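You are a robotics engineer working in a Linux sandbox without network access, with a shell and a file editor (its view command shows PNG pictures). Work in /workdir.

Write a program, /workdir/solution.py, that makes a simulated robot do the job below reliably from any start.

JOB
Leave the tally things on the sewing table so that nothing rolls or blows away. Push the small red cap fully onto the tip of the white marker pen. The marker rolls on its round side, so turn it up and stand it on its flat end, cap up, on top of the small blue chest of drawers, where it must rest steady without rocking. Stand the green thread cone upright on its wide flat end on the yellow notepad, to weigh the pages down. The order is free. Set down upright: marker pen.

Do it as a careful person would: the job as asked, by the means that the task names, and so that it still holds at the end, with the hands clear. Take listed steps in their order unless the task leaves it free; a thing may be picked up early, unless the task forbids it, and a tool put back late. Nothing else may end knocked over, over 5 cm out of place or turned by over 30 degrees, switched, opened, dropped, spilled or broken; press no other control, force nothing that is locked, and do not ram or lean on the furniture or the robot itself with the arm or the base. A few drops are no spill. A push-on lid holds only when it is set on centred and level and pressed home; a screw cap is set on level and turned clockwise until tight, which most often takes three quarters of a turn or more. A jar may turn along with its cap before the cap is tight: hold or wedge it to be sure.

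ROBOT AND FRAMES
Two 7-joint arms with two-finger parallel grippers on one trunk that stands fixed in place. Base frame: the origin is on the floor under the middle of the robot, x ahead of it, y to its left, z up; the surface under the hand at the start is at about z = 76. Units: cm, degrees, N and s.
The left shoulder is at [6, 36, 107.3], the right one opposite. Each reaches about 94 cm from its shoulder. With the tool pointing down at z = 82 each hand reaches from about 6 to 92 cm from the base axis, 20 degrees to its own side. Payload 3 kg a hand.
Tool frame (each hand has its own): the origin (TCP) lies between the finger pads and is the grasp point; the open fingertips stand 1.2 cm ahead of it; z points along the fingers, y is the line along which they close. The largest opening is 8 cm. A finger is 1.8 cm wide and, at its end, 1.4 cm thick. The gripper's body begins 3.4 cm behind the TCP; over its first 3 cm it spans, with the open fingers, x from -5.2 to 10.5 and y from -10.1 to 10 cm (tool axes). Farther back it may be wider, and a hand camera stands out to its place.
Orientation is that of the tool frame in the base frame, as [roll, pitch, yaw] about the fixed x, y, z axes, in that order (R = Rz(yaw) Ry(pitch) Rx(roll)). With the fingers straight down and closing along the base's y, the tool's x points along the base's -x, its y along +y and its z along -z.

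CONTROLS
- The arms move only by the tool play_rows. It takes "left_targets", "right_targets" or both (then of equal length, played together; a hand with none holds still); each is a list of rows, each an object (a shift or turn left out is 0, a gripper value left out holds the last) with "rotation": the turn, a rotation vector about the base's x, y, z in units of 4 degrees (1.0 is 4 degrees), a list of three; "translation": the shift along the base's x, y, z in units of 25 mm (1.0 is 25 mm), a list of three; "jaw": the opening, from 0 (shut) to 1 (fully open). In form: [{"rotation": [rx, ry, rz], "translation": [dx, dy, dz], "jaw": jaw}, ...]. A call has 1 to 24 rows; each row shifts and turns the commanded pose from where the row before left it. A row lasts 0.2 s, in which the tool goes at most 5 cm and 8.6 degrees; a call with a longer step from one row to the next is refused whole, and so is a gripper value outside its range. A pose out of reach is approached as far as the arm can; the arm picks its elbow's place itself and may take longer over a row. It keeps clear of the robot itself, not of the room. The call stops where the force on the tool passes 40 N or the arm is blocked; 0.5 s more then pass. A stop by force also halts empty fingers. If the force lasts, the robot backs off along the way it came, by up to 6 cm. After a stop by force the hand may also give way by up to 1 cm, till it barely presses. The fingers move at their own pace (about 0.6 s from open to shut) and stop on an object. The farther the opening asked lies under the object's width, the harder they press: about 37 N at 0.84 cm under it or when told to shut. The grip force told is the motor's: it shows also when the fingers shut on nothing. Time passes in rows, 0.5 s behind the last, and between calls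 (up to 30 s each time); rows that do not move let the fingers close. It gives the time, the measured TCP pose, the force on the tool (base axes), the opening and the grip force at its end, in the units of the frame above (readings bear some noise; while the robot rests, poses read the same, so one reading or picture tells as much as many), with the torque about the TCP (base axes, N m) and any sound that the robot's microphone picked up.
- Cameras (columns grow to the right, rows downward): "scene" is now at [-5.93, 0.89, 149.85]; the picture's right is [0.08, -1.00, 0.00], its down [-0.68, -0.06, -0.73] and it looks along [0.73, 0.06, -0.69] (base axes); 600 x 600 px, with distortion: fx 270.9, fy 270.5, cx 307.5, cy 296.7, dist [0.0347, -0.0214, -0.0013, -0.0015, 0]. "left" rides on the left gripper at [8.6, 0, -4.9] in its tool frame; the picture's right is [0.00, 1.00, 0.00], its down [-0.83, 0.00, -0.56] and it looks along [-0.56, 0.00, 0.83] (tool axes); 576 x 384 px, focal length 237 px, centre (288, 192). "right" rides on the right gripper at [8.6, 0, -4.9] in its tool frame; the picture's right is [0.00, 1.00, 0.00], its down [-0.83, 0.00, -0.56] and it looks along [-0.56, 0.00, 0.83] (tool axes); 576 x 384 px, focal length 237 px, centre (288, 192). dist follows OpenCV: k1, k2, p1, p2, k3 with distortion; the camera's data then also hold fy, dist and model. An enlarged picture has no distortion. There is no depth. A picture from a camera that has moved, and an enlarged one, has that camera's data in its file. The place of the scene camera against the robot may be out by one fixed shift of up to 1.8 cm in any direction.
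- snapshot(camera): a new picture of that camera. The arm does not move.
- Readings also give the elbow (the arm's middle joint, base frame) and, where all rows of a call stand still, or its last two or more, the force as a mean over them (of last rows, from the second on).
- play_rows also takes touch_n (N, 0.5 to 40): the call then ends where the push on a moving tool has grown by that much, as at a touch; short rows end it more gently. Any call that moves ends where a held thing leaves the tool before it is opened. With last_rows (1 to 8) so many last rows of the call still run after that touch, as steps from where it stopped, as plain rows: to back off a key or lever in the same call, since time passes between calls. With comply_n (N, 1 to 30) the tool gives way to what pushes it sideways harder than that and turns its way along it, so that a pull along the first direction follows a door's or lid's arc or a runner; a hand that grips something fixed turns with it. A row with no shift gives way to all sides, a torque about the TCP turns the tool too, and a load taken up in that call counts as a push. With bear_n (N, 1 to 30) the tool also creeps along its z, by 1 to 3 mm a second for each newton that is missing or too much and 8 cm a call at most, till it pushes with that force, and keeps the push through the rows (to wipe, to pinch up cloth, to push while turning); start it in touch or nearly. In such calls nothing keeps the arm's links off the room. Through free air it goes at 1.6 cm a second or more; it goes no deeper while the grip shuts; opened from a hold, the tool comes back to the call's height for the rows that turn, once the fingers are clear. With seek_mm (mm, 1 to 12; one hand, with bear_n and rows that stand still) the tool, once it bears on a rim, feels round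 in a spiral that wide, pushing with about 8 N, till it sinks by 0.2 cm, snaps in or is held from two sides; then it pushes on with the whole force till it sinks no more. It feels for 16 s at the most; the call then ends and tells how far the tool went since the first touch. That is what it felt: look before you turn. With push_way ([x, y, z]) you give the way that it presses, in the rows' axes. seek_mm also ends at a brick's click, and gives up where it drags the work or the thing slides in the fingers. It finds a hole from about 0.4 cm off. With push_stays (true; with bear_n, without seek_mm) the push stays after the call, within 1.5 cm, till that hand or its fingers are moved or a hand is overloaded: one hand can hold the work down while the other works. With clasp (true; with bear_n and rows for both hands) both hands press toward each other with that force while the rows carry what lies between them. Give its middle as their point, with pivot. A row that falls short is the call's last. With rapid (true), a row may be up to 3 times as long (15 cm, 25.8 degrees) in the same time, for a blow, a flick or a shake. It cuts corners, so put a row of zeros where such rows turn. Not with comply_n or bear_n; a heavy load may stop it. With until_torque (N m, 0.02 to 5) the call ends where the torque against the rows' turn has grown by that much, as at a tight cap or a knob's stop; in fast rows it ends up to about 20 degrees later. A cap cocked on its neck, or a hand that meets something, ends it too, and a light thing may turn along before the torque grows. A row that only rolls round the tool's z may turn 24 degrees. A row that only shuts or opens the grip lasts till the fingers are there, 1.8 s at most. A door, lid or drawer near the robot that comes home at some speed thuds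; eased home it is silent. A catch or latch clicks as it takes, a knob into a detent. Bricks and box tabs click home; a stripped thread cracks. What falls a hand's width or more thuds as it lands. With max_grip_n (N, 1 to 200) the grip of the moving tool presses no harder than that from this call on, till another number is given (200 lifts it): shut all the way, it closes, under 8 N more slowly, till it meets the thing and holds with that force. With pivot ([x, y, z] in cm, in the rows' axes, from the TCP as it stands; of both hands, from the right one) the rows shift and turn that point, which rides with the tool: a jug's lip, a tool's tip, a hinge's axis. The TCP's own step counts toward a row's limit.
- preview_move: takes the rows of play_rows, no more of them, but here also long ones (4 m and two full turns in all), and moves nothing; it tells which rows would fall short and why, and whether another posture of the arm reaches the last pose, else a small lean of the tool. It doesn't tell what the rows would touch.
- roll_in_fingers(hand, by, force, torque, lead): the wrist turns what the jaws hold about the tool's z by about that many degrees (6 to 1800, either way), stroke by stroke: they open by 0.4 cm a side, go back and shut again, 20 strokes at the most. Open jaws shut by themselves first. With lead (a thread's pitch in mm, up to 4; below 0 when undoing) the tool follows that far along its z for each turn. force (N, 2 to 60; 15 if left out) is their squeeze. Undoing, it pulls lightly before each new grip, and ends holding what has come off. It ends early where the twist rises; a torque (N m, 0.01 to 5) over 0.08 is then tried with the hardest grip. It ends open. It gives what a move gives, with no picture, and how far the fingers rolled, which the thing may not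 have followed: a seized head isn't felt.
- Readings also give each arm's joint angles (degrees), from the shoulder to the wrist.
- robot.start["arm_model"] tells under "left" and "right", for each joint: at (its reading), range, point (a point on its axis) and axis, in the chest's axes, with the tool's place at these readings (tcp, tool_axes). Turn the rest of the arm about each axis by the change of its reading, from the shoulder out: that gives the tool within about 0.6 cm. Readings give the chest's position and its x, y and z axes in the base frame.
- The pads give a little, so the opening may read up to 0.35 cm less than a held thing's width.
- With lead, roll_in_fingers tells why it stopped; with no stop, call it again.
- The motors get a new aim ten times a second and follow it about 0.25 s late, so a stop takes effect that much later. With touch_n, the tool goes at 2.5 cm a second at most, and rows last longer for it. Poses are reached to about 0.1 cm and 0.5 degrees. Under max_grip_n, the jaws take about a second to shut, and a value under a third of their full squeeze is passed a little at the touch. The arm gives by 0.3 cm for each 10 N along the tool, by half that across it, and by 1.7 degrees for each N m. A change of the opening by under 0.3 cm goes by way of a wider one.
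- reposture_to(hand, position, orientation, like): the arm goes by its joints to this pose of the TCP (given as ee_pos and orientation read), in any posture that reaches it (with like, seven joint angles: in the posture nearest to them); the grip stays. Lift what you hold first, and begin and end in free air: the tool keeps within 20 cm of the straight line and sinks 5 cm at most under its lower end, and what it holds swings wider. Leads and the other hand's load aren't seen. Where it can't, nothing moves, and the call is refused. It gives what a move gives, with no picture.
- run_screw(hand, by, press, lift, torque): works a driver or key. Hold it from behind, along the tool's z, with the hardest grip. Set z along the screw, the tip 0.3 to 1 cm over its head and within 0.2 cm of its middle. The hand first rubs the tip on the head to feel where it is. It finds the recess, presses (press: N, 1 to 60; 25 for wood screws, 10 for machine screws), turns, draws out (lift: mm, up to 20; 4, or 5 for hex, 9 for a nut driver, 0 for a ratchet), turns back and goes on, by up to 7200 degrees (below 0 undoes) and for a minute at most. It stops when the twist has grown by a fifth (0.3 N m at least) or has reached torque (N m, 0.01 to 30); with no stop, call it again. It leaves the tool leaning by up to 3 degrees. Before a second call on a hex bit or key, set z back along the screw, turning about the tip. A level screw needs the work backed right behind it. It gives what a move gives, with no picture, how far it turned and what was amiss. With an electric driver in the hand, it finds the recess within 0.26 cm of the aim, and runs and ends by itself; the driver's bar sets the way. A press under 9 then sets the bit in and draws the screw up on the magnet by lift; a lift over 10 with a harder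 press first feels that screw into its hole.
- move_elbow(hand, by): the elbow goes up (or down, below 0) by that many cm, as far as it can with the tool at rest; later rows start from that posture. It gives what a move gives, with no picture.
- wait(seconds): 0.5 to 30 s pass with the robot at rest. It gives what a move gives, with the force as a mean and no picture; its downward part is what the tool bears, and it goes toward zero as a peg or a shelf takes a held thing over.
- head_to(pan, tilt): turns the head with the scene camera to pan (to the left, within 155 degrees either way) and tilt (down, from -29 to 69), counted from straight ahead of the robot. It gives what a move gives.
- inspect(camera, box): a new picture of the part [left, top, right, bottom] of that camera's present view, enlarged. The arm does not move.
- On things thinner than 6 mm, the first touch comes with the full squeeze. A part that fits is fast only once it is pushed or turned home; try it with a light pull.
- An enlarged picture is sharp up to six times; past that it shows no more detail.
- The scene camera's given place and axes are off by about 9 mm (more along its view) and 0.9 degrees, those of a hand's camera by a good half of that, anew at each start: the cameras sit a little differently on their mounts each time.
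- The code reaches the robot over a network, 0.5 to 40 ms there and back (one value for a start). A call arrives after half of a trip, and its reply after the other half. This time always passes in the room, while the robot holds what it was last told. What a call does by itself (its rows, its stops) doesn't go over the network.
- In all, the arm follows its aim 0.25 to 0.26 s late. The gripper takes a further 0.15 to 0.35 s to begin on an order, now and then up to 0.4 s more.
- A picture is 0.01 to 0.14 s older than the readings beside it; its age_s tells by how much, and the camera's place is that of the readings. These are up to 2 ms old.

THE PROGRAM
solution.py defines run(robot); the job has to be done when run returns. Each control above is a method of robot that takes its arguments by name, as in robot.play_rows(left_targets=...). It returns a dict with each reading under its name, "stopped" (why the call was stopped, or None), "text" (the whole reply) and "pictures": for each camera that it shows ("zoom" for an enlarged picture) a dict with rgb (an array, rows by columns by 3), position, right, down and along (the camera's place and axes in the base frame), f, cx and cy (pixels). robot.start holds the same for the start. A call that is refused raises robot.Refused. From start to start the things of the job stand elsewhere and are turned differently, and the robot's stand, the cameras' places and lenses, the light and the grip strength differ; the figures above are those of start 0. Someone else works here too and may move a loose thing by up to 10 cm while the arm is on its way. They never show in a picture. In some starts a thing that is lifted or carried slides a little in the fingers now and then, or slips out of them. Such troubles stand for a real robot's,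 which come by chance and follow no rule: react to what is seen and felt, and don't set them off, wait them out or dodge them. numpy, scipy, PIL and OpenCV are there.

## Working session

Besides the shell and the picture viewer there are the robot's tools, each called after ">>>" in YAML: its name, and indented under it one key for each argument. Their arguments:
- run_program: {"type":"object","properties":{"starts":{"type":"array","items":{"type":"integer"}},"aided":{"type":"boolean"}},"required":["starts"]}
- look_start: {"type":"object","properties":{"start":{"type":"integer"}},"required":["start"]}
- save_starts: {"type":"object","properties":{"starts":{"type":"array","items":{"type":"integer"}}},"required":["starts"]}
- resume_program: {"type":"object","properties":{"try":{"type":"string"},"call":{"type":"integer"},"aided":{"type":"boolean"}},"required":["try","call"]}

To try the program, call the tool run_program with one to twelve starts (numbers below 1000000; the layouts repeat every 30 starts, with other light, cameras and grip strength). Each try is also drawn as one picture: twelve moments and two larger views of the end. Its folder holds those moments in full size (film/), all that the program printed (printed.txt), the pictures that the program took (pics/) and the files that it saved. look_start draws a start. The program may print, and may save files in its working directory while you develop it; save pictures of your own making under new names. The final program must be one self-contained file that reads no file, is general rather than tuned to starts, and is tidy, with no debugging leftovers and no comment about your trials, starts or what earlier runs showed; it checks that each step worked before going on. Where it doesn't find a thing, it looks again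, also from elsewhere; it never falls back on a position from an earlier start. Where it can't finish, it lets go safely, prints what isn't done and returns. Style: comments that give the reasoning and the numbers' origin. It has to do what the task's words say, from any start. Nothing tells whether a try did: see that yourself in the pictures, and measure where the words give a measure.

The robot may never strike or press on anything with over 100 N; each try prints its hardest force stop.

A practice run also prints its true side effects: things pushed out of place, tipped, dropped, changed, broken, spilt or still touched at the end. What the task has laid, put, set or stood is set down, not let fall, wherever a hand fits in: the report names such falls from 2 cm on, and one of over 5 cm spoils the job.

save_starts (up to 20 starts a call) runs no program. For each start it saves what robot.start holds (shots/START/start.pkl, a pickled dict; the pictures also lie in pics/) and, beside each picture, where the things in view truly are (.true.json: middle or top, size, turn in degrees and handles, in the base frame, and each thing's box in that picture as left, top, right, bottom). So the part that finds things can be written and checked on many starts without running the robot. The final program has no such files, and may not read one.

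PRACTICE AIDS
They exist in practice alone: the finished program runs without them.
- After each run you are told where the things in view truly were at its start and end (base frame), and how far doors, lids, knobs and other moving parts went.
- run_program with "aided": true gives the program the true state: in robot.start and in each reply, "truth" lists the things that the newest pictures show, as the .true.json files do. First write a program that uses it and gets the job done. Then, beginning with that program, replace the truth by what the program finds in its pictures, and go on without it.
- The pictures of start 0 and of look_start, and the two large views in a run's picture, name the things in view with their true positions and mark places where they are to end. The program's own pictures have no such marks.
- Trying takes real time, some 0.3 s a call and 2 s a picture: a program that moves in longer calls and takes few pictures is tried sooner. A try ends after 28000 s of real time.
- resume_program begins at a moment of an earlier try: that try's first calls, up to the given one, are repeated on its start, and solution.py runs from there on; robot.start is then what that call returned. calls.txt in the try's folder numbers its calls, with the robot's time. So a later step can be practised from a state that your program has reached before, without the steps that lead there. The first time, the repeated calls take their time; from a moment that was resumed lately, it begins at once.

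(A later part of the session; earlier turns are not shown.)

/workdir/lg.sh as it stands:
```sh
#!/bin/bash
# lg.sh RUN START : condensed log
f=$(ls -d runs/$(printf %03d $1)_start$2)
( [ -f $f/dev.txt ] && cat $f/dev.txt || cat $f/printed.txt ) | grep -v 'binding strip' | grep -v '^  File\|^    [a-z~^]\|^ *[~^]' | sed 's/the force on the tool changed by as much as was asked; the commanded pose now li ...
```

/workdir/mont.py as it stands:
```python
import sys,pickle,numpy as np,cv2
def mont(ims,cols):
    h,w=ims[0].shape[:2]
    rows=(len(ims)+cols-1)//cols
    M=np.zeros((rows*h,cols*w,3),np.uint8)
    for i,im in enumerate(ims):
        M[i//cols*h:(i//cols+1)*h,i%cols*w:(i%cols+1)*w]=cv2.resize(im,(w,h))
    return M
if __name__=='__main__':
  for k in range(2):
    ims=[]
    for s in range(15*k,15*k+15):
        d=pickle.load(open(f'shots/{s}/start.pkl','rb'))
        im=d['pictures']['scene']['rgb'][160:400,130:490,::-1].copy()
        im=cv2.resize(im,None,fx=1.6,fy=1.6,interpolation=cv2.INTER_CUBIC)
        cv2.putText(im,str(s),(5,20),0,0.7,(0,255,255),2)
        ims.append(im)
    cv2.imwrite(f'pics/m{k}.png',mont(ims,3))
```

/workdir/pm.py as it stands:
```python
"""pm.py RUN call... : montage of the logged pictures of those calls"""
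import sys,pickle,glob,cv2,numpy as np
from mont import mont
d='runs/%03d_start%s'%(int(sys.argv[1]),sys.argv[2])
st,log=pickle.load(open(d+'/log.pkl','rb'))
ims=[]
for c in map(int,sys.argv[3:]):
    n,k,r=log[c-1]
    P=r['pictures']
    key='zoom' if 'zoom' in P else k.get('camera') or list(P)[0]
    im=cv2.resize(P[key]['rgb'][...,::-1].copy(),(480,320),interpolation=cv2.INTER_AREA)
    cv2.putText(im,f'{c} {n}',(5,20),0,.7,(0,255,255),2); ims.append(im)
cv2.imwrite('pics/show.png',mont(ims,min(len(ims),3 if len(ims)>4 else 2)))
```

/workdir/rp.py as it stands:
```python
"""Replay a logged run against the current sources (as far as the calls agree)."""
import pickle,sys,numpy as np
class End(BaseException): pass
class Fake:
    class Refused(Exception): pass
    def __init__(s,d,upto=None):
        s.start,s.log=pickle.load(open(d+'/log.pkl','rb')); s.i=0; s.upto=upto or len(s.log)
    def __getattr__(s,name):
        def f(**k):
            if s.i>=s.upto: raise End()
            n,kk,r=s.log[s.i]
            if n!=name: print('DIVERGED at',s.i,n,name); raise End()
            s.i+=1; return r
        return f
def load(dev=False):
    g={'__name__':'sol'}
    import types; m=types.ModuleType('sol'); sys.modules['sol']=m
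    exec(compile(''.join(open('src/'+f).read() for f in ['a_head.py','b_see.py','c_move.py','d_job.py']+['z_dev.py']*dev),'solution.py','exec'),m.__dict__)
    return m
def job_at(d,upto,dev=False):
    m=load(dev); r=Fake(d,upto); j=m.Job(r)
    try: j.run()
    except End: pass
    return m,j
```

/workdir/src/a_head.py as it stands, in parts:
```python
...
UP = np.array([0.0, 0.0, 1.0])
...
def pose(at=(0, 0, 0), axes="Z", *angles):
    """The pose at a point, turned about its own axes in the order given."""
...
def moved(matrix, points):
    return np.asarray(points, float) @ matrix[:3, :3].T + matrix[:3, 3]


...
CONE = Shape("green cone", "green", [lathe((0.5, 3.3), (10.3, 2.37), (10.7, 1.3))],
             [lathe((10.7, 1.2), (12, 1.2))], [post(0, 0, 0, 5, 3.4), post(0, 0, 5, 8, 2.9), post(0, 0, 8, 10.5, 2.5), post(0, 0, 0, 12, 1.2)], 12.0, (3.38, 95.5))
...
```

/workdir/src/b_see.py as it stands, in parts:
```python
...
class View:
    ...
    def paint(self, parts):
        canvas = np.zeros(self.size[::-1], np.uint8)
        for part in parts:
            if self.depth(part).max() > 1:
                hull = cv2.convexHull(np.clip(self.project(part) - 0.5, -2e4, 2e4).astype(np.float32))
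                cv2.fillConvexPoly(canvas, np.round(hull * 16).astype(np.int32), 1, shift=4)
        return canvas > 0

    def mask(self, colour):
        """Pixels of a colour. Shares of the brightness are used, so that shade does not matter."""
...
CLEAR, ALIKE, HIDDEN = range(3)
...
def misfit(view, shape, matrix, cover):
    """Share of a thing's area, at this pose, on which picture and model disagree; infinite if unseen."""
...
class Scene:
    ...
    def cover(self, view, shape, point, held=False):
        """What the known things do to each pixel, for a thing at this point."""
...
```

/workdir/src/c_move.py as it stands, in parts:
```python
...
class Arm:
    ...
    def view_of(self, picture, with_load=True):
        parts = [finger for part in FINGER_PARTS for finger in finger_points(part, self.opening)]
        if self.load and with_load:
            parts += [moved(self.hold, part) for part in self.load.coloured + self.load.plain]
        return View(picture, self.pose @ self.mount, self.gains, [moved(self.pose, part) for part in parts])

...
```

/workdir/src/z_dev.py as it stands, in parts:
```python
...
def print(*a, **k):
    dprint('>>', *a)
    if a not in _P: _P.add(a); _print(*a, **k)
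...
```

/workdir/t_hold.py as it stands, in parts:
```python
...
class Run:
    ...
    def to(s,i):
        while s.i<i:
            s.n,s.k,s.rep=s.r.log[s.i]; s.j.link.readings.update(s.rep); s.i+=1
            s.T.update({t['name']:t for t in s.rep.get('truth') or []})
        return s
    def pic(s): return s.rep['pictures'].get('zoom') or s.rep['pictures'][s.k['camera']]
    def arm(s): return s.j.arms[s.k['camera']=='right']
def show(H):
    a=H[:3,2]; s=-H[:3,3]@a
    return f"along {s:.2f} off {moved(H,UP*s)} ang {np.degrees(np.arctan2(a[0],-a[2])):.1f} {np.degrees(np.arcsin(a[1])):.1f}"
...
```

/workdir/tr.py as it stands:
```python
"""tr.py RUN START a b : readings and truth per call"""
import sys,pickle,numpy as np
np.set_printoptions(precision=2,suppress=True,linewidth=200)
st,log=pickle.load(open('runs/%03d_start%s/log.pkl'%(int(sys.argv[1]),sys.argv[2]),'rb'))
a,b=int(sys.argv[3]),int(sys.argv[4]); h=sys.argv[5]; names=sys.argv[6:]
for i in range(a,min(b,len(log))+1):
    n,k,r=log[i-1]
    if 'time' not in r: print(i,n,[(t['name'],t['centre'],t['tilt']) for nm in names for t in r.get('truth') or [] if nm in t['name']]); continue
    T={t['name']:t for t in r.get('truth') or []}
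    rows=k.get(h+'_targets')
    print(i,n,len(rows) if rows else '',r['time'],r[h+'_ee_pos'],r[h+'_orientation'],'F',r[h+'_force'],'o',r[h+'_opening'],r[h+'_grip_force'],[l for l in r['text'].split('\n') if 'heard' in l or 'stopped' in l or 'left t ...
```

>>> run_program:
  starts: [5,14,11,12,13,15]
  aided: true

```text
start 5: the program ran to its end; ended at 214 s after 143 calls; force stops 0; side effects: none; picture: runs/018_start5/film.png
truly, at the start (base frame, cm): marker pen middle [61.8, 25.9, 76.9], turned 124.0 degrees; small parts chest middle [70.5, 8.1, 82.1], turned -1.0 degrees; green thread cone middle [60.0, -22.6, 82.0], turned -90.0 degrees; tally pad middle [85.7, -32.7, 76.4], turned 71.0 degrees; marker cap middle [58.0, 14.8, 78.3], turned -180.0 degrees; red thread cone middle [73.5, -9.0, 89.0], turned -180.0 degrees; handwheel middle [88.3, 14.5, 96.2], turned to 0.0 degrees (shut 0.0, open 360.0); bobbin winder latch middle [93.3, 11.9, 102.0], turned to -35.0 degrees (shut -35.0, open 10.0); stitch length dial middle [96.5, 20.7, 92.8], turned to -15.0 degrees (shut -105.0, open 105.0); reverse lever middle [96.2, 21.1, 86.8], turned to -0.0 degrees (shut 0.0, open 25.0)
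truly, at the end (base frame, cm): marker pen middle [70.5, 8.1, 94.3], turned -144.0 degrees; small parts chest middle [70.5, 8.1, 82.1], turned -1.0 degrees; green thread cone middle [86.7, -33.1, 82.8], turned -142.0 degrees; tally pad middle [85.7, -32.7, 76.4], turned 71.0 degrees; marker cap middle [70.4, 7.9, 99.3], turned 160.0 degrees; red thread cone middle [73.5, -9.0, 89.0], turned -180.0 degrees; handwheel middle [88.3, 14.5, 96.2], turned to 0.0 degrees (shut 0.0, open 360.0); bobbin winder latch middle [93.3, 11.9, 102.0], turned to -35.0 degrees (shut -35.0, open 10.0); stitch length dial middle [96.5, 20.7, 92.8], turned to -15.0 degrees (shut -105.0, open 105.0)
truly, parts that move: handwheel turns from 0 (shut) to 360 (open) degrees: 0 at the start, 0 to 0 on the way, 0 at the end; bobbin winder latch turns from -35 (shut) to 10 (open) degrees: -35 at the start, -35 to -35 on the way, -35 at the end; stitch length dial turns from -105 (shut) to 105 (open) degrees: -15 at the start, -15 to -15 on the way, -15 at the end; reverse lever turns from 0 (shut) to 25 (open) degrees: -0 at the start, -0 to -0 on the way, -0 at the end; lower parts drawer slides from 0 (shut) to 110 (open) mm: 0 at the start, 0 to 0 on the way, 0 at the end; upper parts drawer slides from 0 (shut) to 110 (open) mm: 0 at the start, 0 to 0 on the way, 0 at the end
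Setback: the cap is no longer in the fingers.
Setback: no hand can take the capped marker where it has to go.
Not done: the marker does not stand capped on the chest.
#6 MOVED green thread cone [60.0, -22.6, 82.0] -90.0 -> [64.3, -29.5, 82.0] -97.0 tilt 0 t=12.3
#48 SLIP marker pen by [0.01 0.07 0.33] z [61.8, 25.6, 83.3] tilt 90 open 1.67 F 24.0 t=65.3
#76 SLIP cap by [-6.61  0.04  6.76] z [58.0, 14.8, 80.2] tilt 1 open 0.91 F 0.1 t=108.5
#77 SLIP cap by [-1.18  0.    0.96] z [58.0, 14.8, 78.3] tilt 0 open 0.0 F 18.9 t=109.6

start 14: the program ran to its end; ended at 174 s after 110 calls; force stops 0; side effects: none; picture: runs/018_start14/film.png
truly, at the start (base frame, cm): marker pen middle [18.3, 69.1, 76.9], turned 169.0 degrees; small parts chest middle [38.7, 61.9, 82.1], turned -128.0 degrees; green thread cone middle [58.3, 23.3, 82.0], turned -122.0 degrees; tally pad middle [76.5, 42.9, 76.4], turned -21.0 degrees; marker cap middle [23.5, 58.6, 78.3], turned -135.0 degrees; handwheel middle [45.1, 79.7, 96.2], turned to 0.0 degrees (shut 0.0, open 360.0); upper parts drawer middle [38.2, 61.3, 83.7], slid to 0.0 (shut 0.0, open 11.0); stitch length dial middle [46.6, 89.9, 92.8], turned to -15.0 degrees (shut -105.0, open 105.0); power switch middle [23.8, 87.2, 68.2], turned to 40.0 degrees (shut -40.0, open 40.0)
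truly, at the end (base frame, cm): marker pen middle [38.9, 61.8, 94.3], turned -60.0 degrees; small parts chest middle [38.7, 61.9, 82.1], turned -128.0 degrees; green thread cone middle [75.8, 41.9, 82.8], turned -122.0 degrees; tally pad middle [76.5, 42.9, 76.4], turned -21.0 degrees; marker cap middle [38.9, 61.6, 99.3], turned -159.0 degrees; handwheel middle [45.1, 79.7, 96.2], turned to 0.0 degrees (shut 0.0, open 360.0); upper parts drawer middle [38.2, 61.3, 83.7], slid to 0.0 (shut 0.0, open 11.0)
truly, parts that move: handwheel turns from 0 (shut) to 360 (open) degrees: 0 at the start, 0 to 0 on the way, 0 at the end; upper parts drawer slides from 0 (shut) to 110 (open) mm: 0 at the start, 0 to 0 on the way, 0 at the end; stitch length dial turns from -105 (shut) to 105 (open) degrees: -15 at the start, -15 to -15 on the way, -15 at the end; power switch turns from -40 (shut) to 40 (open) degrees: 40 at the start, 40 to 40 on the way, 40 at the end; lower parts drawer slides from 0 (shut) to 110 (open) mm: 0 at the start, 0 to 0 on the way, 0 at the end; reverse lever turns from 0 (shut) to 25 (open) degrees: -0 at the start, -0 to -0 on the way, -0 at the end
Done.
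#76 MOVED marker pen [38.8, 61.7, 96.8] -60.0 -> [38.9, 61.8, 94.3] -60.0 tilt 0 t=None

start 11: the program ran to its end; ended at 276 s after 185 calls; force stops 0; side effects: none; picture: runs/018_start11/film.png
truly, at the start (base frame, cm): marker pen middle [61.9, 35.9, 76.9], turned 124.0 degrees; small parts chest middle [74.0, 19.0, 82.1], turned 180.0 degrees; green thread cone middle [55.8, -31.6, 82.0], turned -108.0 degrees; tally pad middle [86.9, -19.5, 76.4], turned -79.0 degrees; marker cap middle [58.0, 24.8, 78.3], turned 180.0 degrees; upper parts drawer middle [73.3, 19.0, 83.7], slid to 0.0 (shut 0.0, open 11.0); lower parts drawer middle [73.3, 19.0, 77.9], slid to 0.0 (shut 0.0, open 11.0); handwheel middle [88.3, 24.5, 96.2], turned to 0.0 degrees (shut 0.0, open 360.0); red thread cone middle [73.5, 1.0, 89.0], turned 180.0 degrees; bobbin winder latch middle [93.3, 21.9, 102.0], turned to -35.0 degrees (shut -35.0, open 10.0); stitch length dial middle [96.5, 30.6, 92.8], turned to -15.0 degrees (shut -105.0, open 105.0); reverse lever middle [96.3, 31.0, 86.8], turned to -0.0 degrees (shut 0.0, open 25.0)
truly, at the end (base frame, cm): marker pen middle [74.1, 19.0, 94.3], turned -158.0 degrees; small parts chest middle [74.0, 19.0, 82.1], turned 180.0 degrees; green thread cone middle [85.4, -19.7, 82.8], turned -147.0 degrees; tally pad middle [86.9, -19.5, 76.4], turned -79.0 degrees; marker cap middle [74.1, 18.8, 99.3], turned 161.0 degrees; upper parts drawer middle [73.3, 19.0, 83.7], slid to 0.0 (shut 0.0, open 11.0); handwheel middle [88.3, 24.5, 96.2], turned to 0.0 degrees (shut 0.0, open 360.0); lower parts drawer middle [73.3, 19.0, 77.9], slid to 0.0 (shut 0.0, open 11.0); bobbin winder latch middle [93.3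, 21.9, 102.0], turned to -35.0 degrees (shut -35.0, open 10.0); red thread cone middle [73.5, 1.0, 89.0], turned 180.0 degrees; stitch length dial middle [96.5, 30.6, 92.8], turned to -15.0 degrees (shut -105.0, open 105.0); reverse lever middle [96.3, 31.0, 86.8], turned to -0.0 degrees (shut 0.0, open 25.0)
truly, parts that move: upper parts drawer slides from 0 (shut) to 110 (open) mm: 0 at the start, 0 to 0 on the way, 0 at the end; lower parts drawer slides from 0 (shut) to 110 (open) mm: 0 at the start, 0 to 0 on the way, 0 at the end; handwheel turns from 0 (shut) to 360 (open) degrees: 0 at the start, 0 to 0 on the way, 0 at the end; bobbin winder latch turns from -35 (shut) to 10 (open) degrees: -35 at the start, -35 to -35 on the way, -35 at the end; stitch length dial turns from -105 (shut) to 105 (open) degrees: -15 at the start, -15 to -15 on the way, -15 at the end; reverse lever turns from 0 (shut) to 25 (open) degrees: -0 at the start, -0 to -0 on the way, -0 at the end; power switch turns from -40 (shut) to 40 (open) degrees: 40 at the start, 40 to 40 on the way, 40 at the end; speed dial turns from -90 (shut) to 90 (open) degrees: 0 at the start, 0 to 0 on the way, 0 at the end
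Setback: the marker pen has been moved.
Setback: the marker pen is no longer in the fingers.
Done.
#102 SLIP marker pen by [ 2.05 -0.    6.17] z [61.4, 35.9, 76.9] tilt 90 open 0.01 F 25.1 t=152.0

start 12: the program ran to its end; ended at 182 s after 116 calls; force stops 1, the hardest at 40 N; side effects: none; picture: runs/018_start12/film.png
truly, at the start (base frame, cm): marker pen middle [61.9, 35.9, 76.9], turned 124.0 degrees; small parts chest middle [80.6, 34.7, 82.1], turned 1.0 degrees; green thread cone middle [57.7, -20.4, 82.0], turned 144.0 degrees; tally pad middle [76.0, -22.6, 76.4], turned -4.0 degrees; marker cap middle [58.0, 24.8, 78.3], turned 180.0 degrees; handwheel middle [88.3, 24.5, 96.2], turned to 0.0 degrees (shut 0.0, open 360.0); speed dial middle [93.9, 28.5, 103.7], turned to 0.0 degrees (shut -90.0, open 90.0); red thread cone middle [73.5, 1.0, 89.0], turned 180.0 degrees; bobbin winder latch middle [93.3, 21.9, 102.0], turned to -35.0 degrees (shut -35.0, open 10.0); stitch length dial middle [96.5, 30.6, 92.8], turned to -15.0 degrees (shut -105.0, open 105.0); reverse lever middle [96.3, 31.0, 86.8], turned to -0.0 degrees (shut 0.0, open 25.0)
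truly, at the end (base frame, cm): marker pen middle [80.5, 34.9, 94.3], turned 88.0 degrees; small parts chest middle [80.6, 34.7, 82.1], turned 1.0 degrees; green thread cone middle [75.1, -23.8, 82.8], turned 100.0 degrees; tally pad middle [76.0, -22.6, 76.4], turned -4.0 degrees; marker cap middle [80.3, 34.8, 99.3], turned 110.0 degrees; handwheel middle [88.3, 24.5, 96.2], turned to 0.0 degrees (shut 0.0, open 360.0); speed dial middle [93.9, 28.5, 103.7], turned to 0.0 degrees (shut -90.0, open 90.0); bobbin winder latch middle [93.3, 21.9, 102.0], turned to -35.0 degrees (shut -35.0, open 10.0); red thread cone middle [73.5, 1.0, 89.0], turned 180.0 degrees; stitch length dial middle [96.5, 30.6, 92.8], turned to -15.0 degrees (shut -105.0, open 105.0); reverse lever middle [96.3, 31.0, 86.8], turned to -0.0 degrees (shut 0.0, open 25.0)
truly, parts that move: handwheel turns from 0 (shut) to 360 (open) degrees: 0 at the start, 0 to 0 on the way, 0 at the end; speed dial turns from -90 (shut) to 90 (open) degrees: 0 at the start, 0 to 0 on the way, 0 at the end; bobbin winder latch turns from -35 (shut) to 10 (open) degrees: -35 at the start, -35 to -35 on the way, -35 at the end; stitch length dial turns from -105 (shut) to 105 (open) degrees: -15 at the start, -15 to -15 on the way, -15 at the end; reverse lever turns from 0 (shut) to 25 (open) degrees: -0 at the start, -0 to -0 on the way, -0 at the end; power switch turns from -40 (shut) to 40 (open) degrees: 40 at the start, 40 to 40 on the way, 40 at the end; needle lamp switch turns from -40 (shut) to 40 (open) degrees: -40 at the start, -40 to -40 on the way, -40 at the end; upper parts drawer slides from 0 (shut) to 110 (open) mm: 0 at the start, 0 to 0 on the way, 0 at the end
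Done.

start 13: the program ran to its end; ended at 186 s after 114 calls; force stops 1, the hardest at 40 N; side effects: none; picture: runs/018_start13/film.png
truly, at the start (base frame, cm): marker pen middle [61.9, 30.9, 76.9], turned 124.0 degrees; small parts chest middle [76.8, 14.5, 82.1], turned 175.0 degrees; green thread cone middle [56.8, -30.4, 82.0], turned 118.0 degrees; tally pad middle [81.9, -23.2, 76.4], turned 7.0 degrees; marker cap middle [58.0, 19.8, 78.3], turned 180.0 degrees; upper parts drawer middle [76.1, 14.5, 83.7], slid to 0.0 (shut 0.0, open 11.0); handwheel middle [88.3, 19.5, 96.2], turned to 0.0 degrees (shut 0.0, open 360.0); red thread cone middle [73.5, -4.0, 89.0], turned 180.0 degrees; lower parts drawer middle [76.1, 14.5, 77.9], slid to 0.0 (shut 0.0, open 11.0); bobbin winder latch middle [93.3, 16.9, 102.0], turned to -35.0 degrees (shut -35.0, open 10.0); bobbin winder spindle middle [96.5, 17.4, 101.4], turned to 0.0 degrees (shut 0.0, open 360.0); stitch length dial middle [96.5, 25.6, 92.8], turned to -15.0 degrees (shut -105.0, open 105.0); reverse lever middle [96.3, 26.0, 86.8], turned to -0.0 degrees (shut 0.0, open 25.0)
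truly, at the end (base frame, cm): marker pen middle [77.6, 14.2, 94.3], turned -94.0 degrees; small parts chest middle [76.8, 14.5, 82.1], turned 175.0 degrees; green thread cone middle [82.4, -24.4, 82.8], turned 58.0 degrees; tally pad middle [81.9, -23.2, 76.4], turned 7.0 degrees; marker cap middle [77.8, 14.1, 99.3], turned -128.0 degrees; upper parts drawer middle [76.1, 14.5, 83.7], slid to 0.0 (shut 0.0, open 11.0); handwheel middle [88.3, 19.5, 96.2], turned to 0.0 degrees (shut 0.0, open 360.0); red thread cone middle [73.5, -4.0, 89.0], turned 180.0 degrees; bobbin winder latch middle [93.3, 16.9, 102.0], turned to -35.0 degrees (shut -35.0, open 10.0); lower parts drawer middle [76.1, 14.5, 77.9], slid to 0.0 (shut 0.0, open 11.0); bobbin winder spindle middle [96.5, 17.4, 101.4], turned to 0.0 degrees (shut 0.0, open 360.0); stitch length dial middle [96.5, 25.6, 92.8], turned to -15.0 degrees (shut -105.0, open 105.0)
truly, parts that move: upper parts drawer slides from 0 (shut) to 110 (open) mm: 0 at the start, 0 to 0 on the way, 0 at the end; handwheel turns from 0 (shut) to 360 (open) degrees: 0 at the start, 0 to 0 on the way, 0 at the end; lower parts drawer slides from 0 (shut) to 110 (open) mm: 0 at the start, 0 to 0 on the way, 0 at the end; bobbin winder latch turns from -35 (shut) to 10 (open) degrees: -35 at the start, -35 to -35 on the way, -35 at the end; bobbin winder spindle turns from 0 (shut) to 360 (open) degrees: 0 at the start, 0 to 0 on the way, 0 at the end; stitch length dial turns from -105 (shut) to 105 (open) degrees: -15 at the start, -15 to -15 on the way, -15 at the end; reverse lever turns from 0 (shut) to 25 (open) degrees: -0 at the start, -0 to -0 on the way, -0 at the end; power switch turns from -40 (shut) to 40 (open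) degrees: 40 at the start, 40 to 40 on the way, 40 at the end
Done.

start 15: the program ran to its end; ended at 1004 s after 672 calls; force stops 0; side effects: none; picture: runs/018_start15/film.png
truly, at the start (base frame, cm): marker pen middle [66.9, 35.9, 76.9], turned 124.0 degrees; small parts chest middle [86.1, 26.6, 82.1], turned -106.0 degrees; green thread cone middle [62.0, -15.0, 82.0], turned 180.0 degrees; tally pad middle [81.4, -15.7, 76.4], turned 162.0 degrees; marker cap middle [63.0, 24.8, 78.3], turned 180.0 degrees; red thread cone middle [78.5, 1.0, 89.0], turned 180.0 degrees; upper parts drawer middle [85.9, 25.9, 83.7], slid to 0.0 (shut 0.0, open 11.0); spare presser foot middle [82.5, 25.5, 78.1], turned -106.0 degrees; lower parts drawer middle [85.9, 25.9, 77.9], slid to 0.0 (shut 0.0, open 11.0); handwheel middle [93.3, 24.5, 96.2], turned to 0.0 degrees (shut 0.0, open 360.0)
truly, at the end (base frame, cm): marker pen middle [86.4, 26.5, 94.3], turned -152.0 degrees; small parts chest middle [86.1, 26.6, 82.1], turned -106.0 degrees; green thread cone middle [65.2, -20.5, 82.4], turned 174.0 degrees; tally pad middle [81.5, -15.7, 76.4], turned 162.0 degrees; marker cap middle [86.3, 26.4, 99.3], turned 119.0 degrees; red thread cone middle [78.5, 1.0, 89.0], turned 180.0 degrees; upper parts drawer middle [85.9, 25.9, 83.7], slid to 0.0 (shut 0.0, open 11.0); handwheel middle [93.3, 24.5, 96.2], turned to 0.0 degrees (shut 0.0, open 360.0)
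truly, parts that move: upper parts drawer slides from 0 (shut) to 110 (open) mm: 0 at the start, 0 to 0 on the way, 0 at the end; lower parts drawer slides from 0 (shut) to 110 (open) mm: 0 at the start, 0 to 0 on the way, 0 at the end; handwheel turns from 0 (shut) to 360 (open) degrees: 0 at the start, 0 to 0 on the way, 0 at the end; reverse lever turns from 0 (shut) to 25 (open) degrees: -0 at the start, -0 to -0 on the way, -0 at the end; bobbin winder latch turns from -35 (shut) to 10 (open) degrees: -35 at the start, -35 to -35 on the way, -35 at the end; stitch length dial turns from -105 (shut) to 105 (open) degrees: -15 at the start, -15 to -15 on the way, -15 at the end; power switch turns from -40 (shut) to 40 (open) degrees: 40 at the start, 40 to 40 on the way, 40 at the end
Setback: the green cone has been moved.
Setback: the green cone does not show in the fingers as it should.
Setback: the green cone was never where the last look had shown it.
Not done: the cone does not stand on the notepad.
#4 MOVED green thread cone [62.0, -15.0, 82.0] 180.0 -> [62.4, -21.0, 82.0] 178.0 tilt 0 t=11.8
```

```bash
cd /workdir && ./lg.sh 18 15 170 | sed -n 1,42p; echo; ./lg.sh 18 12 220 | grep -B4 -A4 'STOP.*40\|STOP.*over' | cut -c1-260
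```

```text
#3 look 3.9s left chest [ 0.23 -0.06] | green [ 1.88 -3.04 -3.2 ]L | notep [0.31 0.67] | cap [-0.03 -0.07 0.05] | marke [-0.14 -0.09]L
#3 look 0.6s right chest [ 0.23 -0.06] | green [ 0.03 -0.] | notep [0.31 0.67] | cap [-0.03 -0.07 0.05] | marke [-0.14 -0.09]L
 #3 plan 1.2s right green cone [(-60, 45), (-45, 45), (-75, 45), (-60, 60), (-75, 60), (-90, 45)]
 #4 MOVED green thread cone [62.0, -15.0, 82.0] 180.0 -> [62.4, -21.0, 82.0] 178.0 tilt 0 t=11.8
 #4 travel 0.1s right #0 [ 64.5 -19.29 91. -60. 0. 45. ] q [ 2 33 3 98 40 76 45] t=11.8
 #5 look 0.3s right chest [ 0.23 -0.06] | green [0.02 0.11] | notep [0.31 0.67] | cap [-0.03 -0.07 0.05] | marke [-0.14 -0.09]L
 #6 focus 0.2s green cone True [0.07 0.12] tilt 0.0/0 at [62.4, -21.0, 82.0]
 #6 plan 1.2s right green cone [(-60, 45), (-75, 60), (-75, 45), (-60, 60), (-45, 45), (-90, 60)]
 #7 travel 0.0s right #0 [ 64.95 -25.17 91. -60. 0. 45. ] q [-2 34 1 97 38 79 42] t=15.1
 #8 look 0.4s right chest [ 0.23 -0.06] | green [0.07 0.12] | notep [0.31 0.67] | cap [-0.03 -0.07 0.05] | marke [-0.14 -0.09]L
 #9 focus 0.2s green cone True [-0.05 -0.01] tilt 0.0/0 at [62.4, -21.0, 82.0]
 #9 plan 1.3s right green cone [(-60, 45), (-75, 60), (-60, 60), (-75, 45), (-45, 45), (-90, 60)]
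 #10 travel 0.0s right #0 [ 64.82 -25.3 90.15 -60. 0. 45. ] q [-2 34 1 97 38 78 41] t=18.2
 #11 focus 0.2s green cone True [-0.07 -0.01] tilt 0.0/0 at [62.4, -21.0, 82.0]
 #13 focus 0.3s green cone False n/a
>> Setback: the green cone has been moved.
#15 recover 0.0s 
 #16 travel 0.1s right #0 [ 61.29 -20.53 103. -25. 0. 15. ] q [ 11 13 2 106 9 73 35] t=28.0
 #17 look 0.3s right chest [ 0.23 -0.06] | notep [0.31 0.67] | cap [-0.03 -0.07 0.05] | marke [-0.14 -0.09]L | green [-0.04 -0.02]
#17 peer 0.4s 
 #17 plan 1.2s right green cone [(-60, 45), (-45, 45), (-75, 45), (-60, 60), (-75, 60), (-90, 45)]
 #18 travel 0.1s right #0 [ 64.83 -25.31 91. -60. 0. 45. ] q [-2 33 1 97 38 79 42] t=31.8
 #19 look 0.5s right chest [ 0.23 -0.06] | notep [0.31 0.67] | cap [-0.03 -0.07 0.05] | marke [-0.14 -0.09]L | green [0.03 0.05]
 #20 focus 0.3s green cone True [-0.05 0.06] tilt 0.0/0 at [62.4, -21.0, 82.0]
 #20 plan 1.7s right green cone [(-60, 45), (-75, 60), (-60, 60), (-75, 45), (-45, 45), (-90, 60)]
 #21 travel 0.0s right #0 [ 64.82 -25.23 90.15 -60. 0. 45. ] q [-2 34 1 97 38 78 42] t=35.4
 #22 focus 0.3s green cone True [-0.04 -0.04] tilt 0.0/0 at [62.4, -21.0, 82.0]
 #24 focus 0.3s green cone True [-0.03 0.1] tilt 0.0/0 at [62.4, -21.0, 82.0]
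>> Setback: the green cone does not show in the fingers as it should.
 #30 check_hold 0.5s green cone along 9.36 off [-0.08 0. -0.07] ang 44.1 -0.1 clipy 0.89 open 5.05 [-0.1 0.08 -0.07] tilt 0.7/0 at [62.4, -20.9, 85.7]
 #32 travel 0.0s right #0 [ 65.72 -20.15 89.56 -75. -0.11 44.06] q [ 2 31 3 105 47 64 50] t=47.5
 #33 check_hold 0.4s green cone along 9.44 off [-0.09 -0.01 -0.08] ang 43.7 -0.3 clipy 0.94 open 5.05 [-0.01 0.11 -0.11] tilt 0.2/1 at [65.7, -20.3, 86.3]
 #34 look 0.1s right chest [ 0.23 -0.06] | notep [0.31 0.67] | cap [-0.03 -0.07 0.05] | marke [-0.14 -0.09]L
 #36 STOP stopped in row 12 (right hand): TOUCH []
 #40 look 0.5s right chest [ 0.23 -0.06] | notep [0.21 0.67] | cap [-0.03 -0.07 0.05] | marke [-0.14 -0.09]L
 #40 focus 0.0s green cone False n/a
#40 recover 2.0s 
 #41 travel 0.1s right #0 [ 64.71 -19.77 103. -25. 0. 15. ] q [11 20 2 96 9 76 35] t=61.2
 #42 look 0.4s right chest [ 0.23 -0.06] | notep [0.21 0.67] | cap [-0.03 -0.07 0.05] | marke [-0.14 -0.09]L | green [-0.6 0.26 -0.4 ]
#42 peer 0.6s 
 #42 plan 1.9s right green cone [(-60, 45), (-45, 45), (-75, 45), (-60, 60), (-75, 60), (-90, 45)]
 #43 travel 0.1s right #0 [ 67.07 -24.53 91. -60. 0. 45. ] q [-2 37 2 91 37 81 44] t=65.8

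 #35 focus 0.4s marker pen True [-0.11 -0.07] tilt 90.0/90 at [61.9, 35.9, 76.9]
 #35 plan 2.2s left marker pen [(35, -12), (35, -18), (35, -12), (35, -18), (23, -12), (35, -5)]
 #36 travel 0.0s left #0 [ 59.86 34.48 84.31 34.74 0. -12. ] q [ 5 19 -4 135 -19 17 54] t=54.7
 #37 focus 0.4s marker pen True [-0.1 -0.08] tilt 90.0/90 at [61.9, 35.9, 76.9]
 #38 STOP stopped in row 15 (left hand): the force on the tool passed its limit at 40 N (the readings are from after the stop); the commanded pose is now the measured one []
 #39 focus 0.3s marker pen True [-0.14 -0.09] tilt 90.0/90 at [61.9, 35.9, 76.9]
 #43 check_hold 0.1s marker pen along 7.05 off [ 0.12 -0.03 0.54] ang 77.9 0.1 clipy -0.28 open 1.63 [-0.07 -0.11 -0.02] tilt 89.6/90 at [61.9, 35.9, 79.4]
#43 take 6.3s 
 #51 travel 0.2s left #0 [58.22 38.8 85.55 90. 0.13 77.92] q [-36 40 13 111 58 86 30] t=71.8
```

```bash
cd /workdir && ./lg.sh 18 5 150 | grep -v ' look ' | sed -n 34,95p
```

```text
#63 set_down 1.3s 
 #63 plan 3.9s left cap [(120, 45), (120, 60), (120, 45), (105, 60), (135, 45), (135, 45)]
 #64 travel 0.1s left #0 [ 55.39 19.19 91. 120. 0. 45. ] q [-23 10 40 140 94 24 48] t=90.8
 #66 focus 0.9s cap True [ 0.08 -0.07 0.05] tilt 0.0/0 at [58.0, 14.8, 78.3]
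 #66 plan 3.0s left cap [(120, 45), (120, 60), (120, 45), (135, 45), (135, 45), (135, 60)]
 #67 travel 0.0s left #0 [ 55.6 19.19 83.45 120. 0. 45. ] q [-22 25 38 134 105 19 28] t=96.5
 #68 focus 0.8s cap True [ 0.04 -0.03 0.05] tilt 0.0/0 at [58.0, 14.8, 78.3]
 #70 focus 1.1s cap True [ 0.03 -0.02 0.05] tilt 0.0/0 at [58.0, 14.8, 78.3]
 #74 check_hold 0.8s cap along 2.54 off [-0.01 0.08 -0.01] ang 44.8 0.0 clipy 0.45 open 1.71 [-0.02 -0.07 -0.08] tilt 0.4/0 at [57.9, 14.8, 80.8]
#74 take 11.0s 
 #76 SLIP cap by [-6.61 0.04 6.76] z [58.0, 14.8, 80.2] tilt 1 open 0.91 F 0.1 t=108.5
 #76 STOP None ['heard: thud']
>> Setback: the cap is no longer in the fingers.
 #77 SLIP cap by [-1.18 0. 0.96] z [58.0, 14.8, 78.3] tilt 0 open 0.0 F 18.9 t=109.6
 #77 STOP stopped in row 4 (left hand): the held thing left the tool; the commanded pose is now the measured one []
 #82 give_up_load 1.2s 
#82 recover 1.2s 
 #82 plan 3.4s left cap [(120, 45), (120, 60), (135, 45), (135, 45), (120, 45), (135, 60)]
 #83 travel 0.0s left #0 [ 55.55 19.26 91. 120. 0. 45. ] q [-23 10 39 140 92 24 50] t=119.2
 #85 focus 1.1s cap True [ 0.09 -0.1 0.05] tilt 0.0/0 at [58.0, 14.8, 78.3]
 #85 plan 3.6s left cap [(120, 45), (120, 60), (135, 45), (120, 45), (135, 45), (135, 60)]
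 #86 travel 0.0s left #0 [ 55.58 19.15 83.45 120. 0. 45. ] q [-20 24 36 134 104 20 30] t=125.6
 #87 focus 1.2s cap True [ 0.07 -0.07 0.05] tilt 0.0/0 at [58.0, 14.8, 78.3]
 #89 focus 1.0s cap True [ 0.01 -0.1 0.05] tilt 0.0/0 at [58.0, 14.8, 78.3]
 #93 check_hold 0.7s cap along 2.54 off [0.06 0.01 0.06] ang 44.8 0.1 clipy 0.31 open 1.65 [ 0.03 -0.04 -0. ] tilt 0.0/0 at [58.0, 14.8, 80.8]
#93 take 11.1s 
#100 travel 0.1s left #0 [ 68.48 26.03 92.79 120. 0.05 44.83] q [-25 23 31 120 64 28 67] t=143.1
#101 travel 0.0s left #0 [ 67.64 27.49 92.79 120. 0.05 44.83] q [-26 22 31 122 64 30 66] t=144.0
#103 check_hold 0.8s cap along 2.56 off [ 0.06 -0. 0.06] ang 44.7 0.2 clipy 0.32 open 1.65 [ 0.05 -0.02 -0.02] tilt 0.2/0 at [67.8, 27.4, 92.6]
#103 focus 0.4s marker pen True [ 0.07 -0.03] tilt 0.0/0 at [68.4, 26.0, 82.1]
 #105 STOP stopped in row 14 (left hand): TOUCH []
#108 slip_on 0.1s True pen [68.5, 25.9, 82.1] 3 cap [68.4, 25.9, 88.7]
 #109 STOP None ['heard: snap']
#109 press_home 0.0s 
#111 check_hold 0.8s capped marker along 11.32 off [0.05 0. 0.05] ang 44.6 0.1 clipy 0.33 open 1.66 [ 0.04 -0.04 -0.01] tilt 0.4/1 at [68.3, 26.0, 83.
#113 check_hold 0.8s capped marker along 11.33 off [0.05 0. 0.05] ang 44.6 0.1 clipy 0.33 open 1.66 [ 0.07 -0.05 -0.03] tilt 0.3/1 at [68.3, 25.9, 84.
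 #121 travel 0.1s left #0 [ 70.52 8.12 102.03 90. 0.05 44.57] q [-11 29 31 98 38 50 82] t=176.5
 #122 check_hold 0.9s capped marker along 11.36 off [ 0.05 -0. 0.05] ang 44.6 -0.1 clipy 0.33 open 1.66 [ 0.03 -0. -0.12] tilt 0.6/0 at [70.7, 8.0, 97
 #125 STOP stopped in row 16 (left hand): TOUCH []
 #130 focus 1.4s capped marker True [ 0.03 -0.04] tilt 0.0/0 at [70.5, 8.1, 94.3]
#130 set_down 3.7s 
#131 travel 0.2s left #0 [ 55.67 18.66 106.61 0. 0.] q [-12 -4 31 124 3 60 17] t=193.3
 #136 travel 0.1s left #0 [ 68.6 8.94 103. -24.5 0.] q [ -4 30 34 88 -17 67 8] t=200.2
#141 peer 4.2s 
 #141 plan 0.5s right capped marker []
 #141 plan 0.1s left capped marker []
>> Setback: no hand can take the capped marker where it has to go.
#141 recover 0.0s 
 #141 plan 0.5s right capped marker []
 #141 plan 0.1s left capped marker []
>> Setback: no hand can take the capped marker where it has to go.
#141 recover 0.0s 
 #141 plan 0.4s right capped marker []
 #141 plan 0.1s left capped marker []
>> Setback: no hand can take the capped marker where it has to go.
#141 recover 0.0s 
 #141 plan 0.4s right capped marker []
 #141 plan 0.1s left capped marker []
>> Setback: no hand can take the capped marker where it has to go.
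#141 recover 0.0s 
 #141 plan 0.5s right capped marker []
 #141 plan 0.1s left capped marker []
```

```bash
cd /workdir && ./lg.sh 18 5 210 | grep '#12[0-9]\|#13[0-9]\|#14[0-9] look'; python3 tr.py 18 12 37 39 left; python3 pm.py 18 5 130 132 133 137 138 141;  cp pics/show.png pics/show_a.png; python3 pm.py 18 15 11 13 24 28 33 40
```

```text
 #121 travel 0.1s left #0 [ 70.52 8.12 102.03 90. 0.05 44.57] q [-11 29 31 98 38 50 82] t=176.5
 #122 check_hold 0.9s capped marker along 11.36 off [ 0.05 -0. 0.05] ang 44.6 -0.1 clipy 0.33 open 1.66 [ 0.03 -0. -0.12] tilt 0.6/0 at [70.7, 8.0, 97.0]
 #123 look 0.6s left chest [ 0.02 -0.05] | notep [ 1.14 -0.37] | green [ 0.06 -0.]
 #125 STOP stopped in row 16 (left hand): TOUCH []
 #129 look 0.3s left chest [ 0.02 -0.05] | notep [ 1.14 -0.37] | green [ 0.06 -0.] | cappe [ 0.02 -0.05]
 #130 focus 1.4s capped marker True [ 0.03 -0.04] tilt 0.0/0 at [70.5, 8.1, 94.3]
#130 set_down 3.7s 
#131 travel 0.2s left #0 [ 55.67 18.66 106.61 0. 0.] q [-12 -4 31 124 3 60 17] t=193.3
#135 look 4.6s left chest [ 0.02 -0.05] | notep [ 1.14 -0.37] | green [ 0.06 -0.]
 #136 travel 0.1s left #0 [ 68.6 8.94 103. -24.5 0.] q [ -4 30 34 88 -17 67 8] t=200.2
 #141 look 4.2s left chest [ 0.02 -0.05] | notep [ 1.14 -0.37] | green [ 0.06 -0.] | cappe [ -2.79 -47.61 -17.4 ]L
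#143 look 0.6s left chest [ 0.02 -0.05] | notep [ 1.14 -0.37] | green [ 0.06 -0.] | cappe [ -2.79 -47.61 -17.4 ]L
37 inspect []
38 play_rows 15 58.9 [60.97, 35.45, 77.41] [-180.0, 11.7, -145.4] F [-1.0, -1.3, 1.5] o 4.5 0.2 ['stopped in row 15 (left hand): the force on the tool passed its limit at 40 N (the readings are from after the stop); the commanded pose is now the measured one'] []
39 inspect []
```

View /workdir/pics/show_a.png

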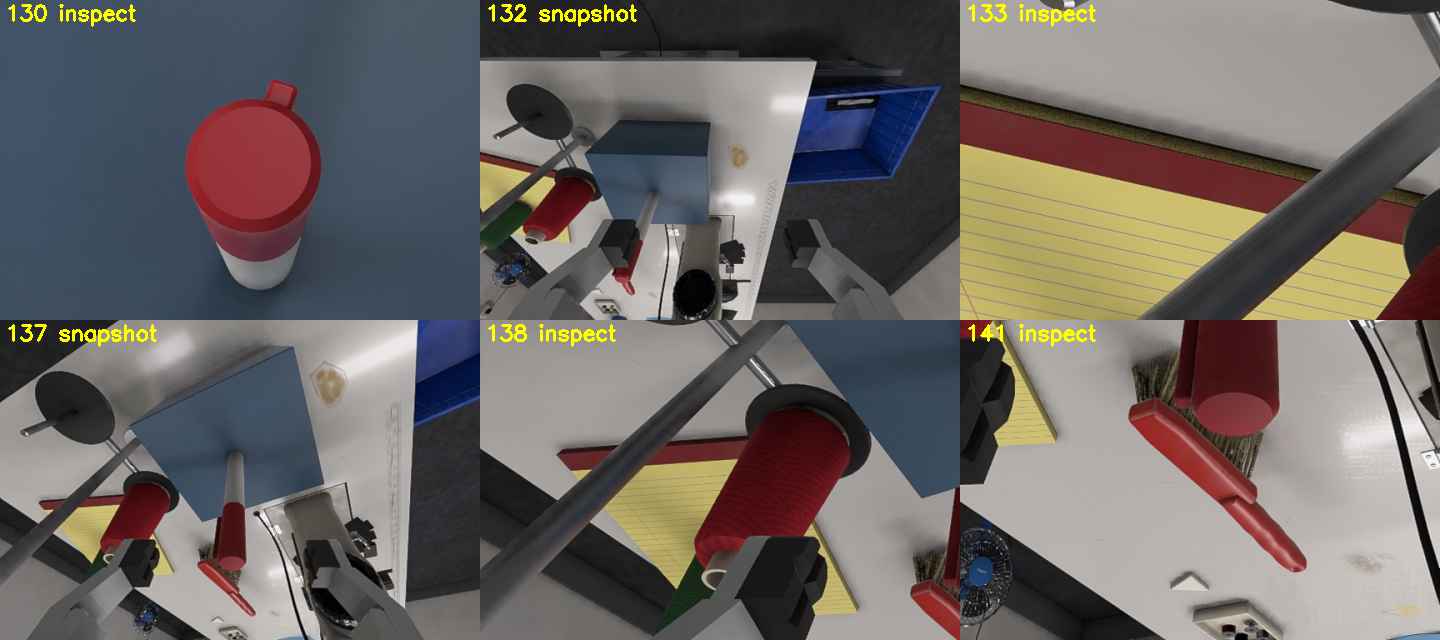

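View /workdir/pics/show.png

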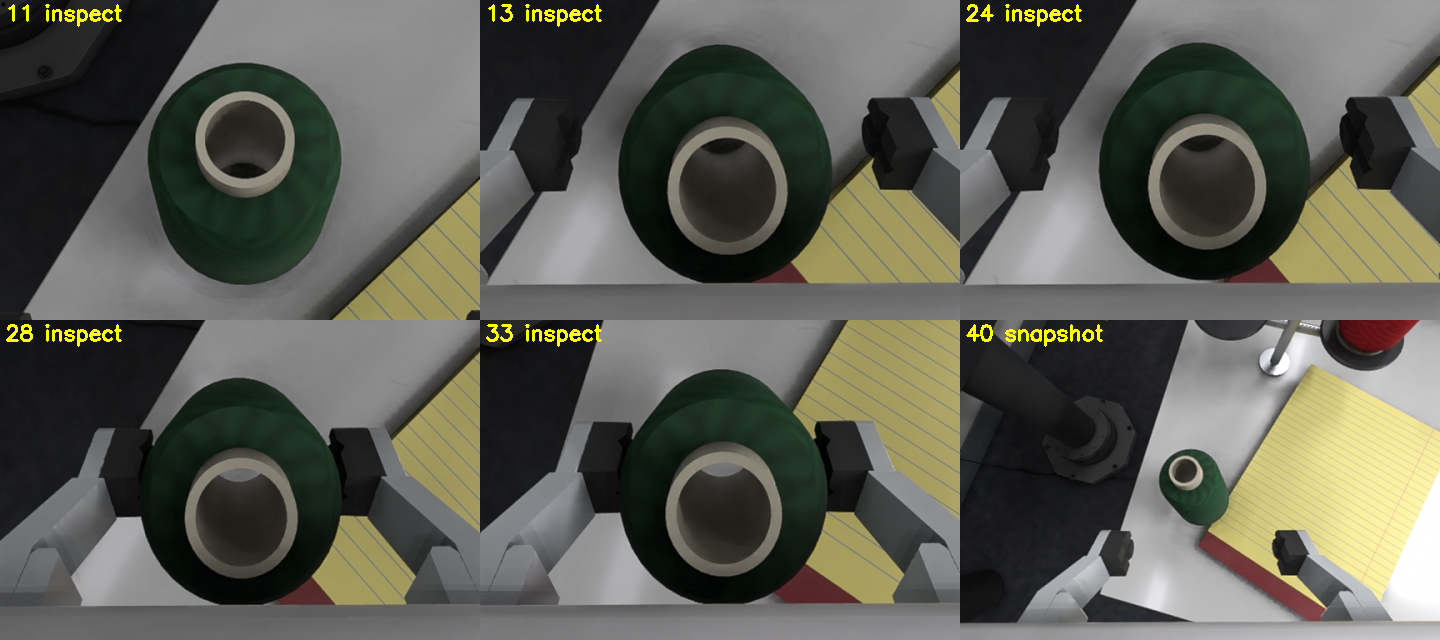

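```bash
cd /workdir && cat > t_c.py <<'EOF'
from t_hold import *
from mont import mont
R=Run('runs/018_start15'); ims=[]
for c in (11,13,28,40):
    R.to(c); arm=R.arm(); v=arm.view_of(R.pic()); t=R.T['green thread cone']; M=pose(t['centre'])@pose(-UP*6)
    cov=R.j.scene.cover(v,CONE,moved(M,CONE.middle))
    model=v.paint([moved(M,p) for p in CONE.coloured]); tube=v.paint([moved(M,p) for p in CONE.plain]); mk=v.mask('green')
    gaps=model&~tube&~mk&(cov!=HIDDEN)
    print(c,misfit(v,CONE,M,cov),gaps.sum()/model.sum(),np.percentile(v.image[gaps],[10,30,50,70,90],axis=0).round(0).tolist())
    im=np.clip(v.image*2,0,255).astype(np.uint8)[...,::-1].copy(); im[gaps]=im[gaps]//2+np.array([0,0,120],np.uint8); im[mk&~model]=(255,0,0); im[cov==HIDDEN]//=2
    ims.append(cv2.resize(im,(480,320)))
cv2.imwrite('pics/show.png',mont(ims,2))
EOF
python3 t_c.py
```

```text
Traceback (most recent call last):
  File "/workdir/t_c.py", line 9, in <module>
    print(c,misfit(v,CONE,M,cov),gaps.sum()/model.sum(),np.percentile(v.image[gaps],[10,30,50,70,90],axis=0).round(0).tolist())
                                                        ~~~~~~~~~~~~~^^^^^^^^^^^^^^^^^^^^^^^^^^^^^^^^^^^^^^^
IndexError: index -1 is out of bounds for axis 0 with size 0
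```

View /workdir/pics/show.png

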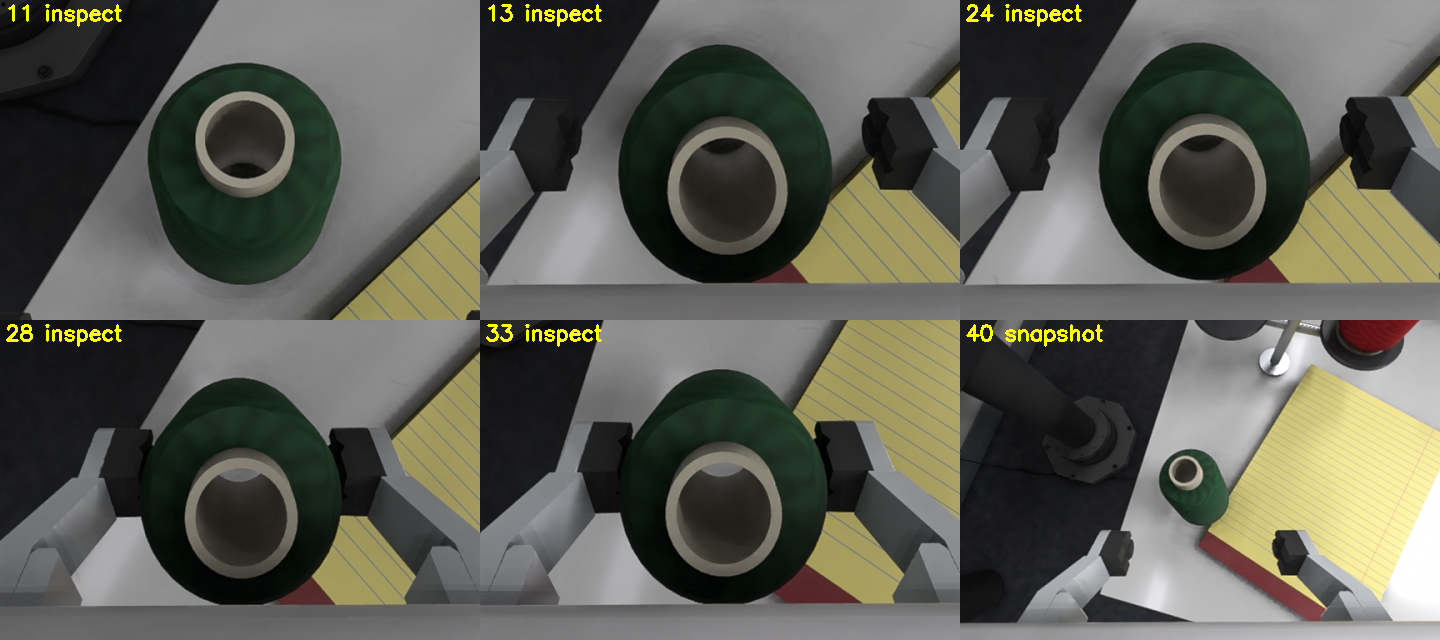

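```bash
cd /workdir && sed -i 's/np.percentile(v.image\[gaps\],\[10,30,50,70,90\],axis=0).round(0).tolist()/gaps.any() and np.percentile(v.image[gaps],[10,30,50,70,90],axis=0).round(0).tolist()/' t_c.py && python3 t_c.py
```

```text
11 0.12052243426218975 0.0 False
13 0.3600191664296769 0.13495179001067312 [[4.0, 7.0, 4.0], [5.0, 9.0, 6.0], [7.0, 12.0, 8.0], [11.0, 16.0, 12.0], [86.0, 85.0, 81.0]]
28 0.37054625194174806 0.1461231597918312 [[3.0, 6.0, 4.0], [4.0, 8.0, 5.0], [5.0, 10.0, 6.0], [7.0, 13.0, 8.0], [15.0, 19.0, 15.0]]
40 0.48311778806507044 0.11726452695615691 [[51.0, 49.0, 42.0], [88.0, 87.0, 77.0], [122.0, 121.0, 109.0], [157.0, 155.0, 143.0], [176.0, 171.0, 159.0]]
```

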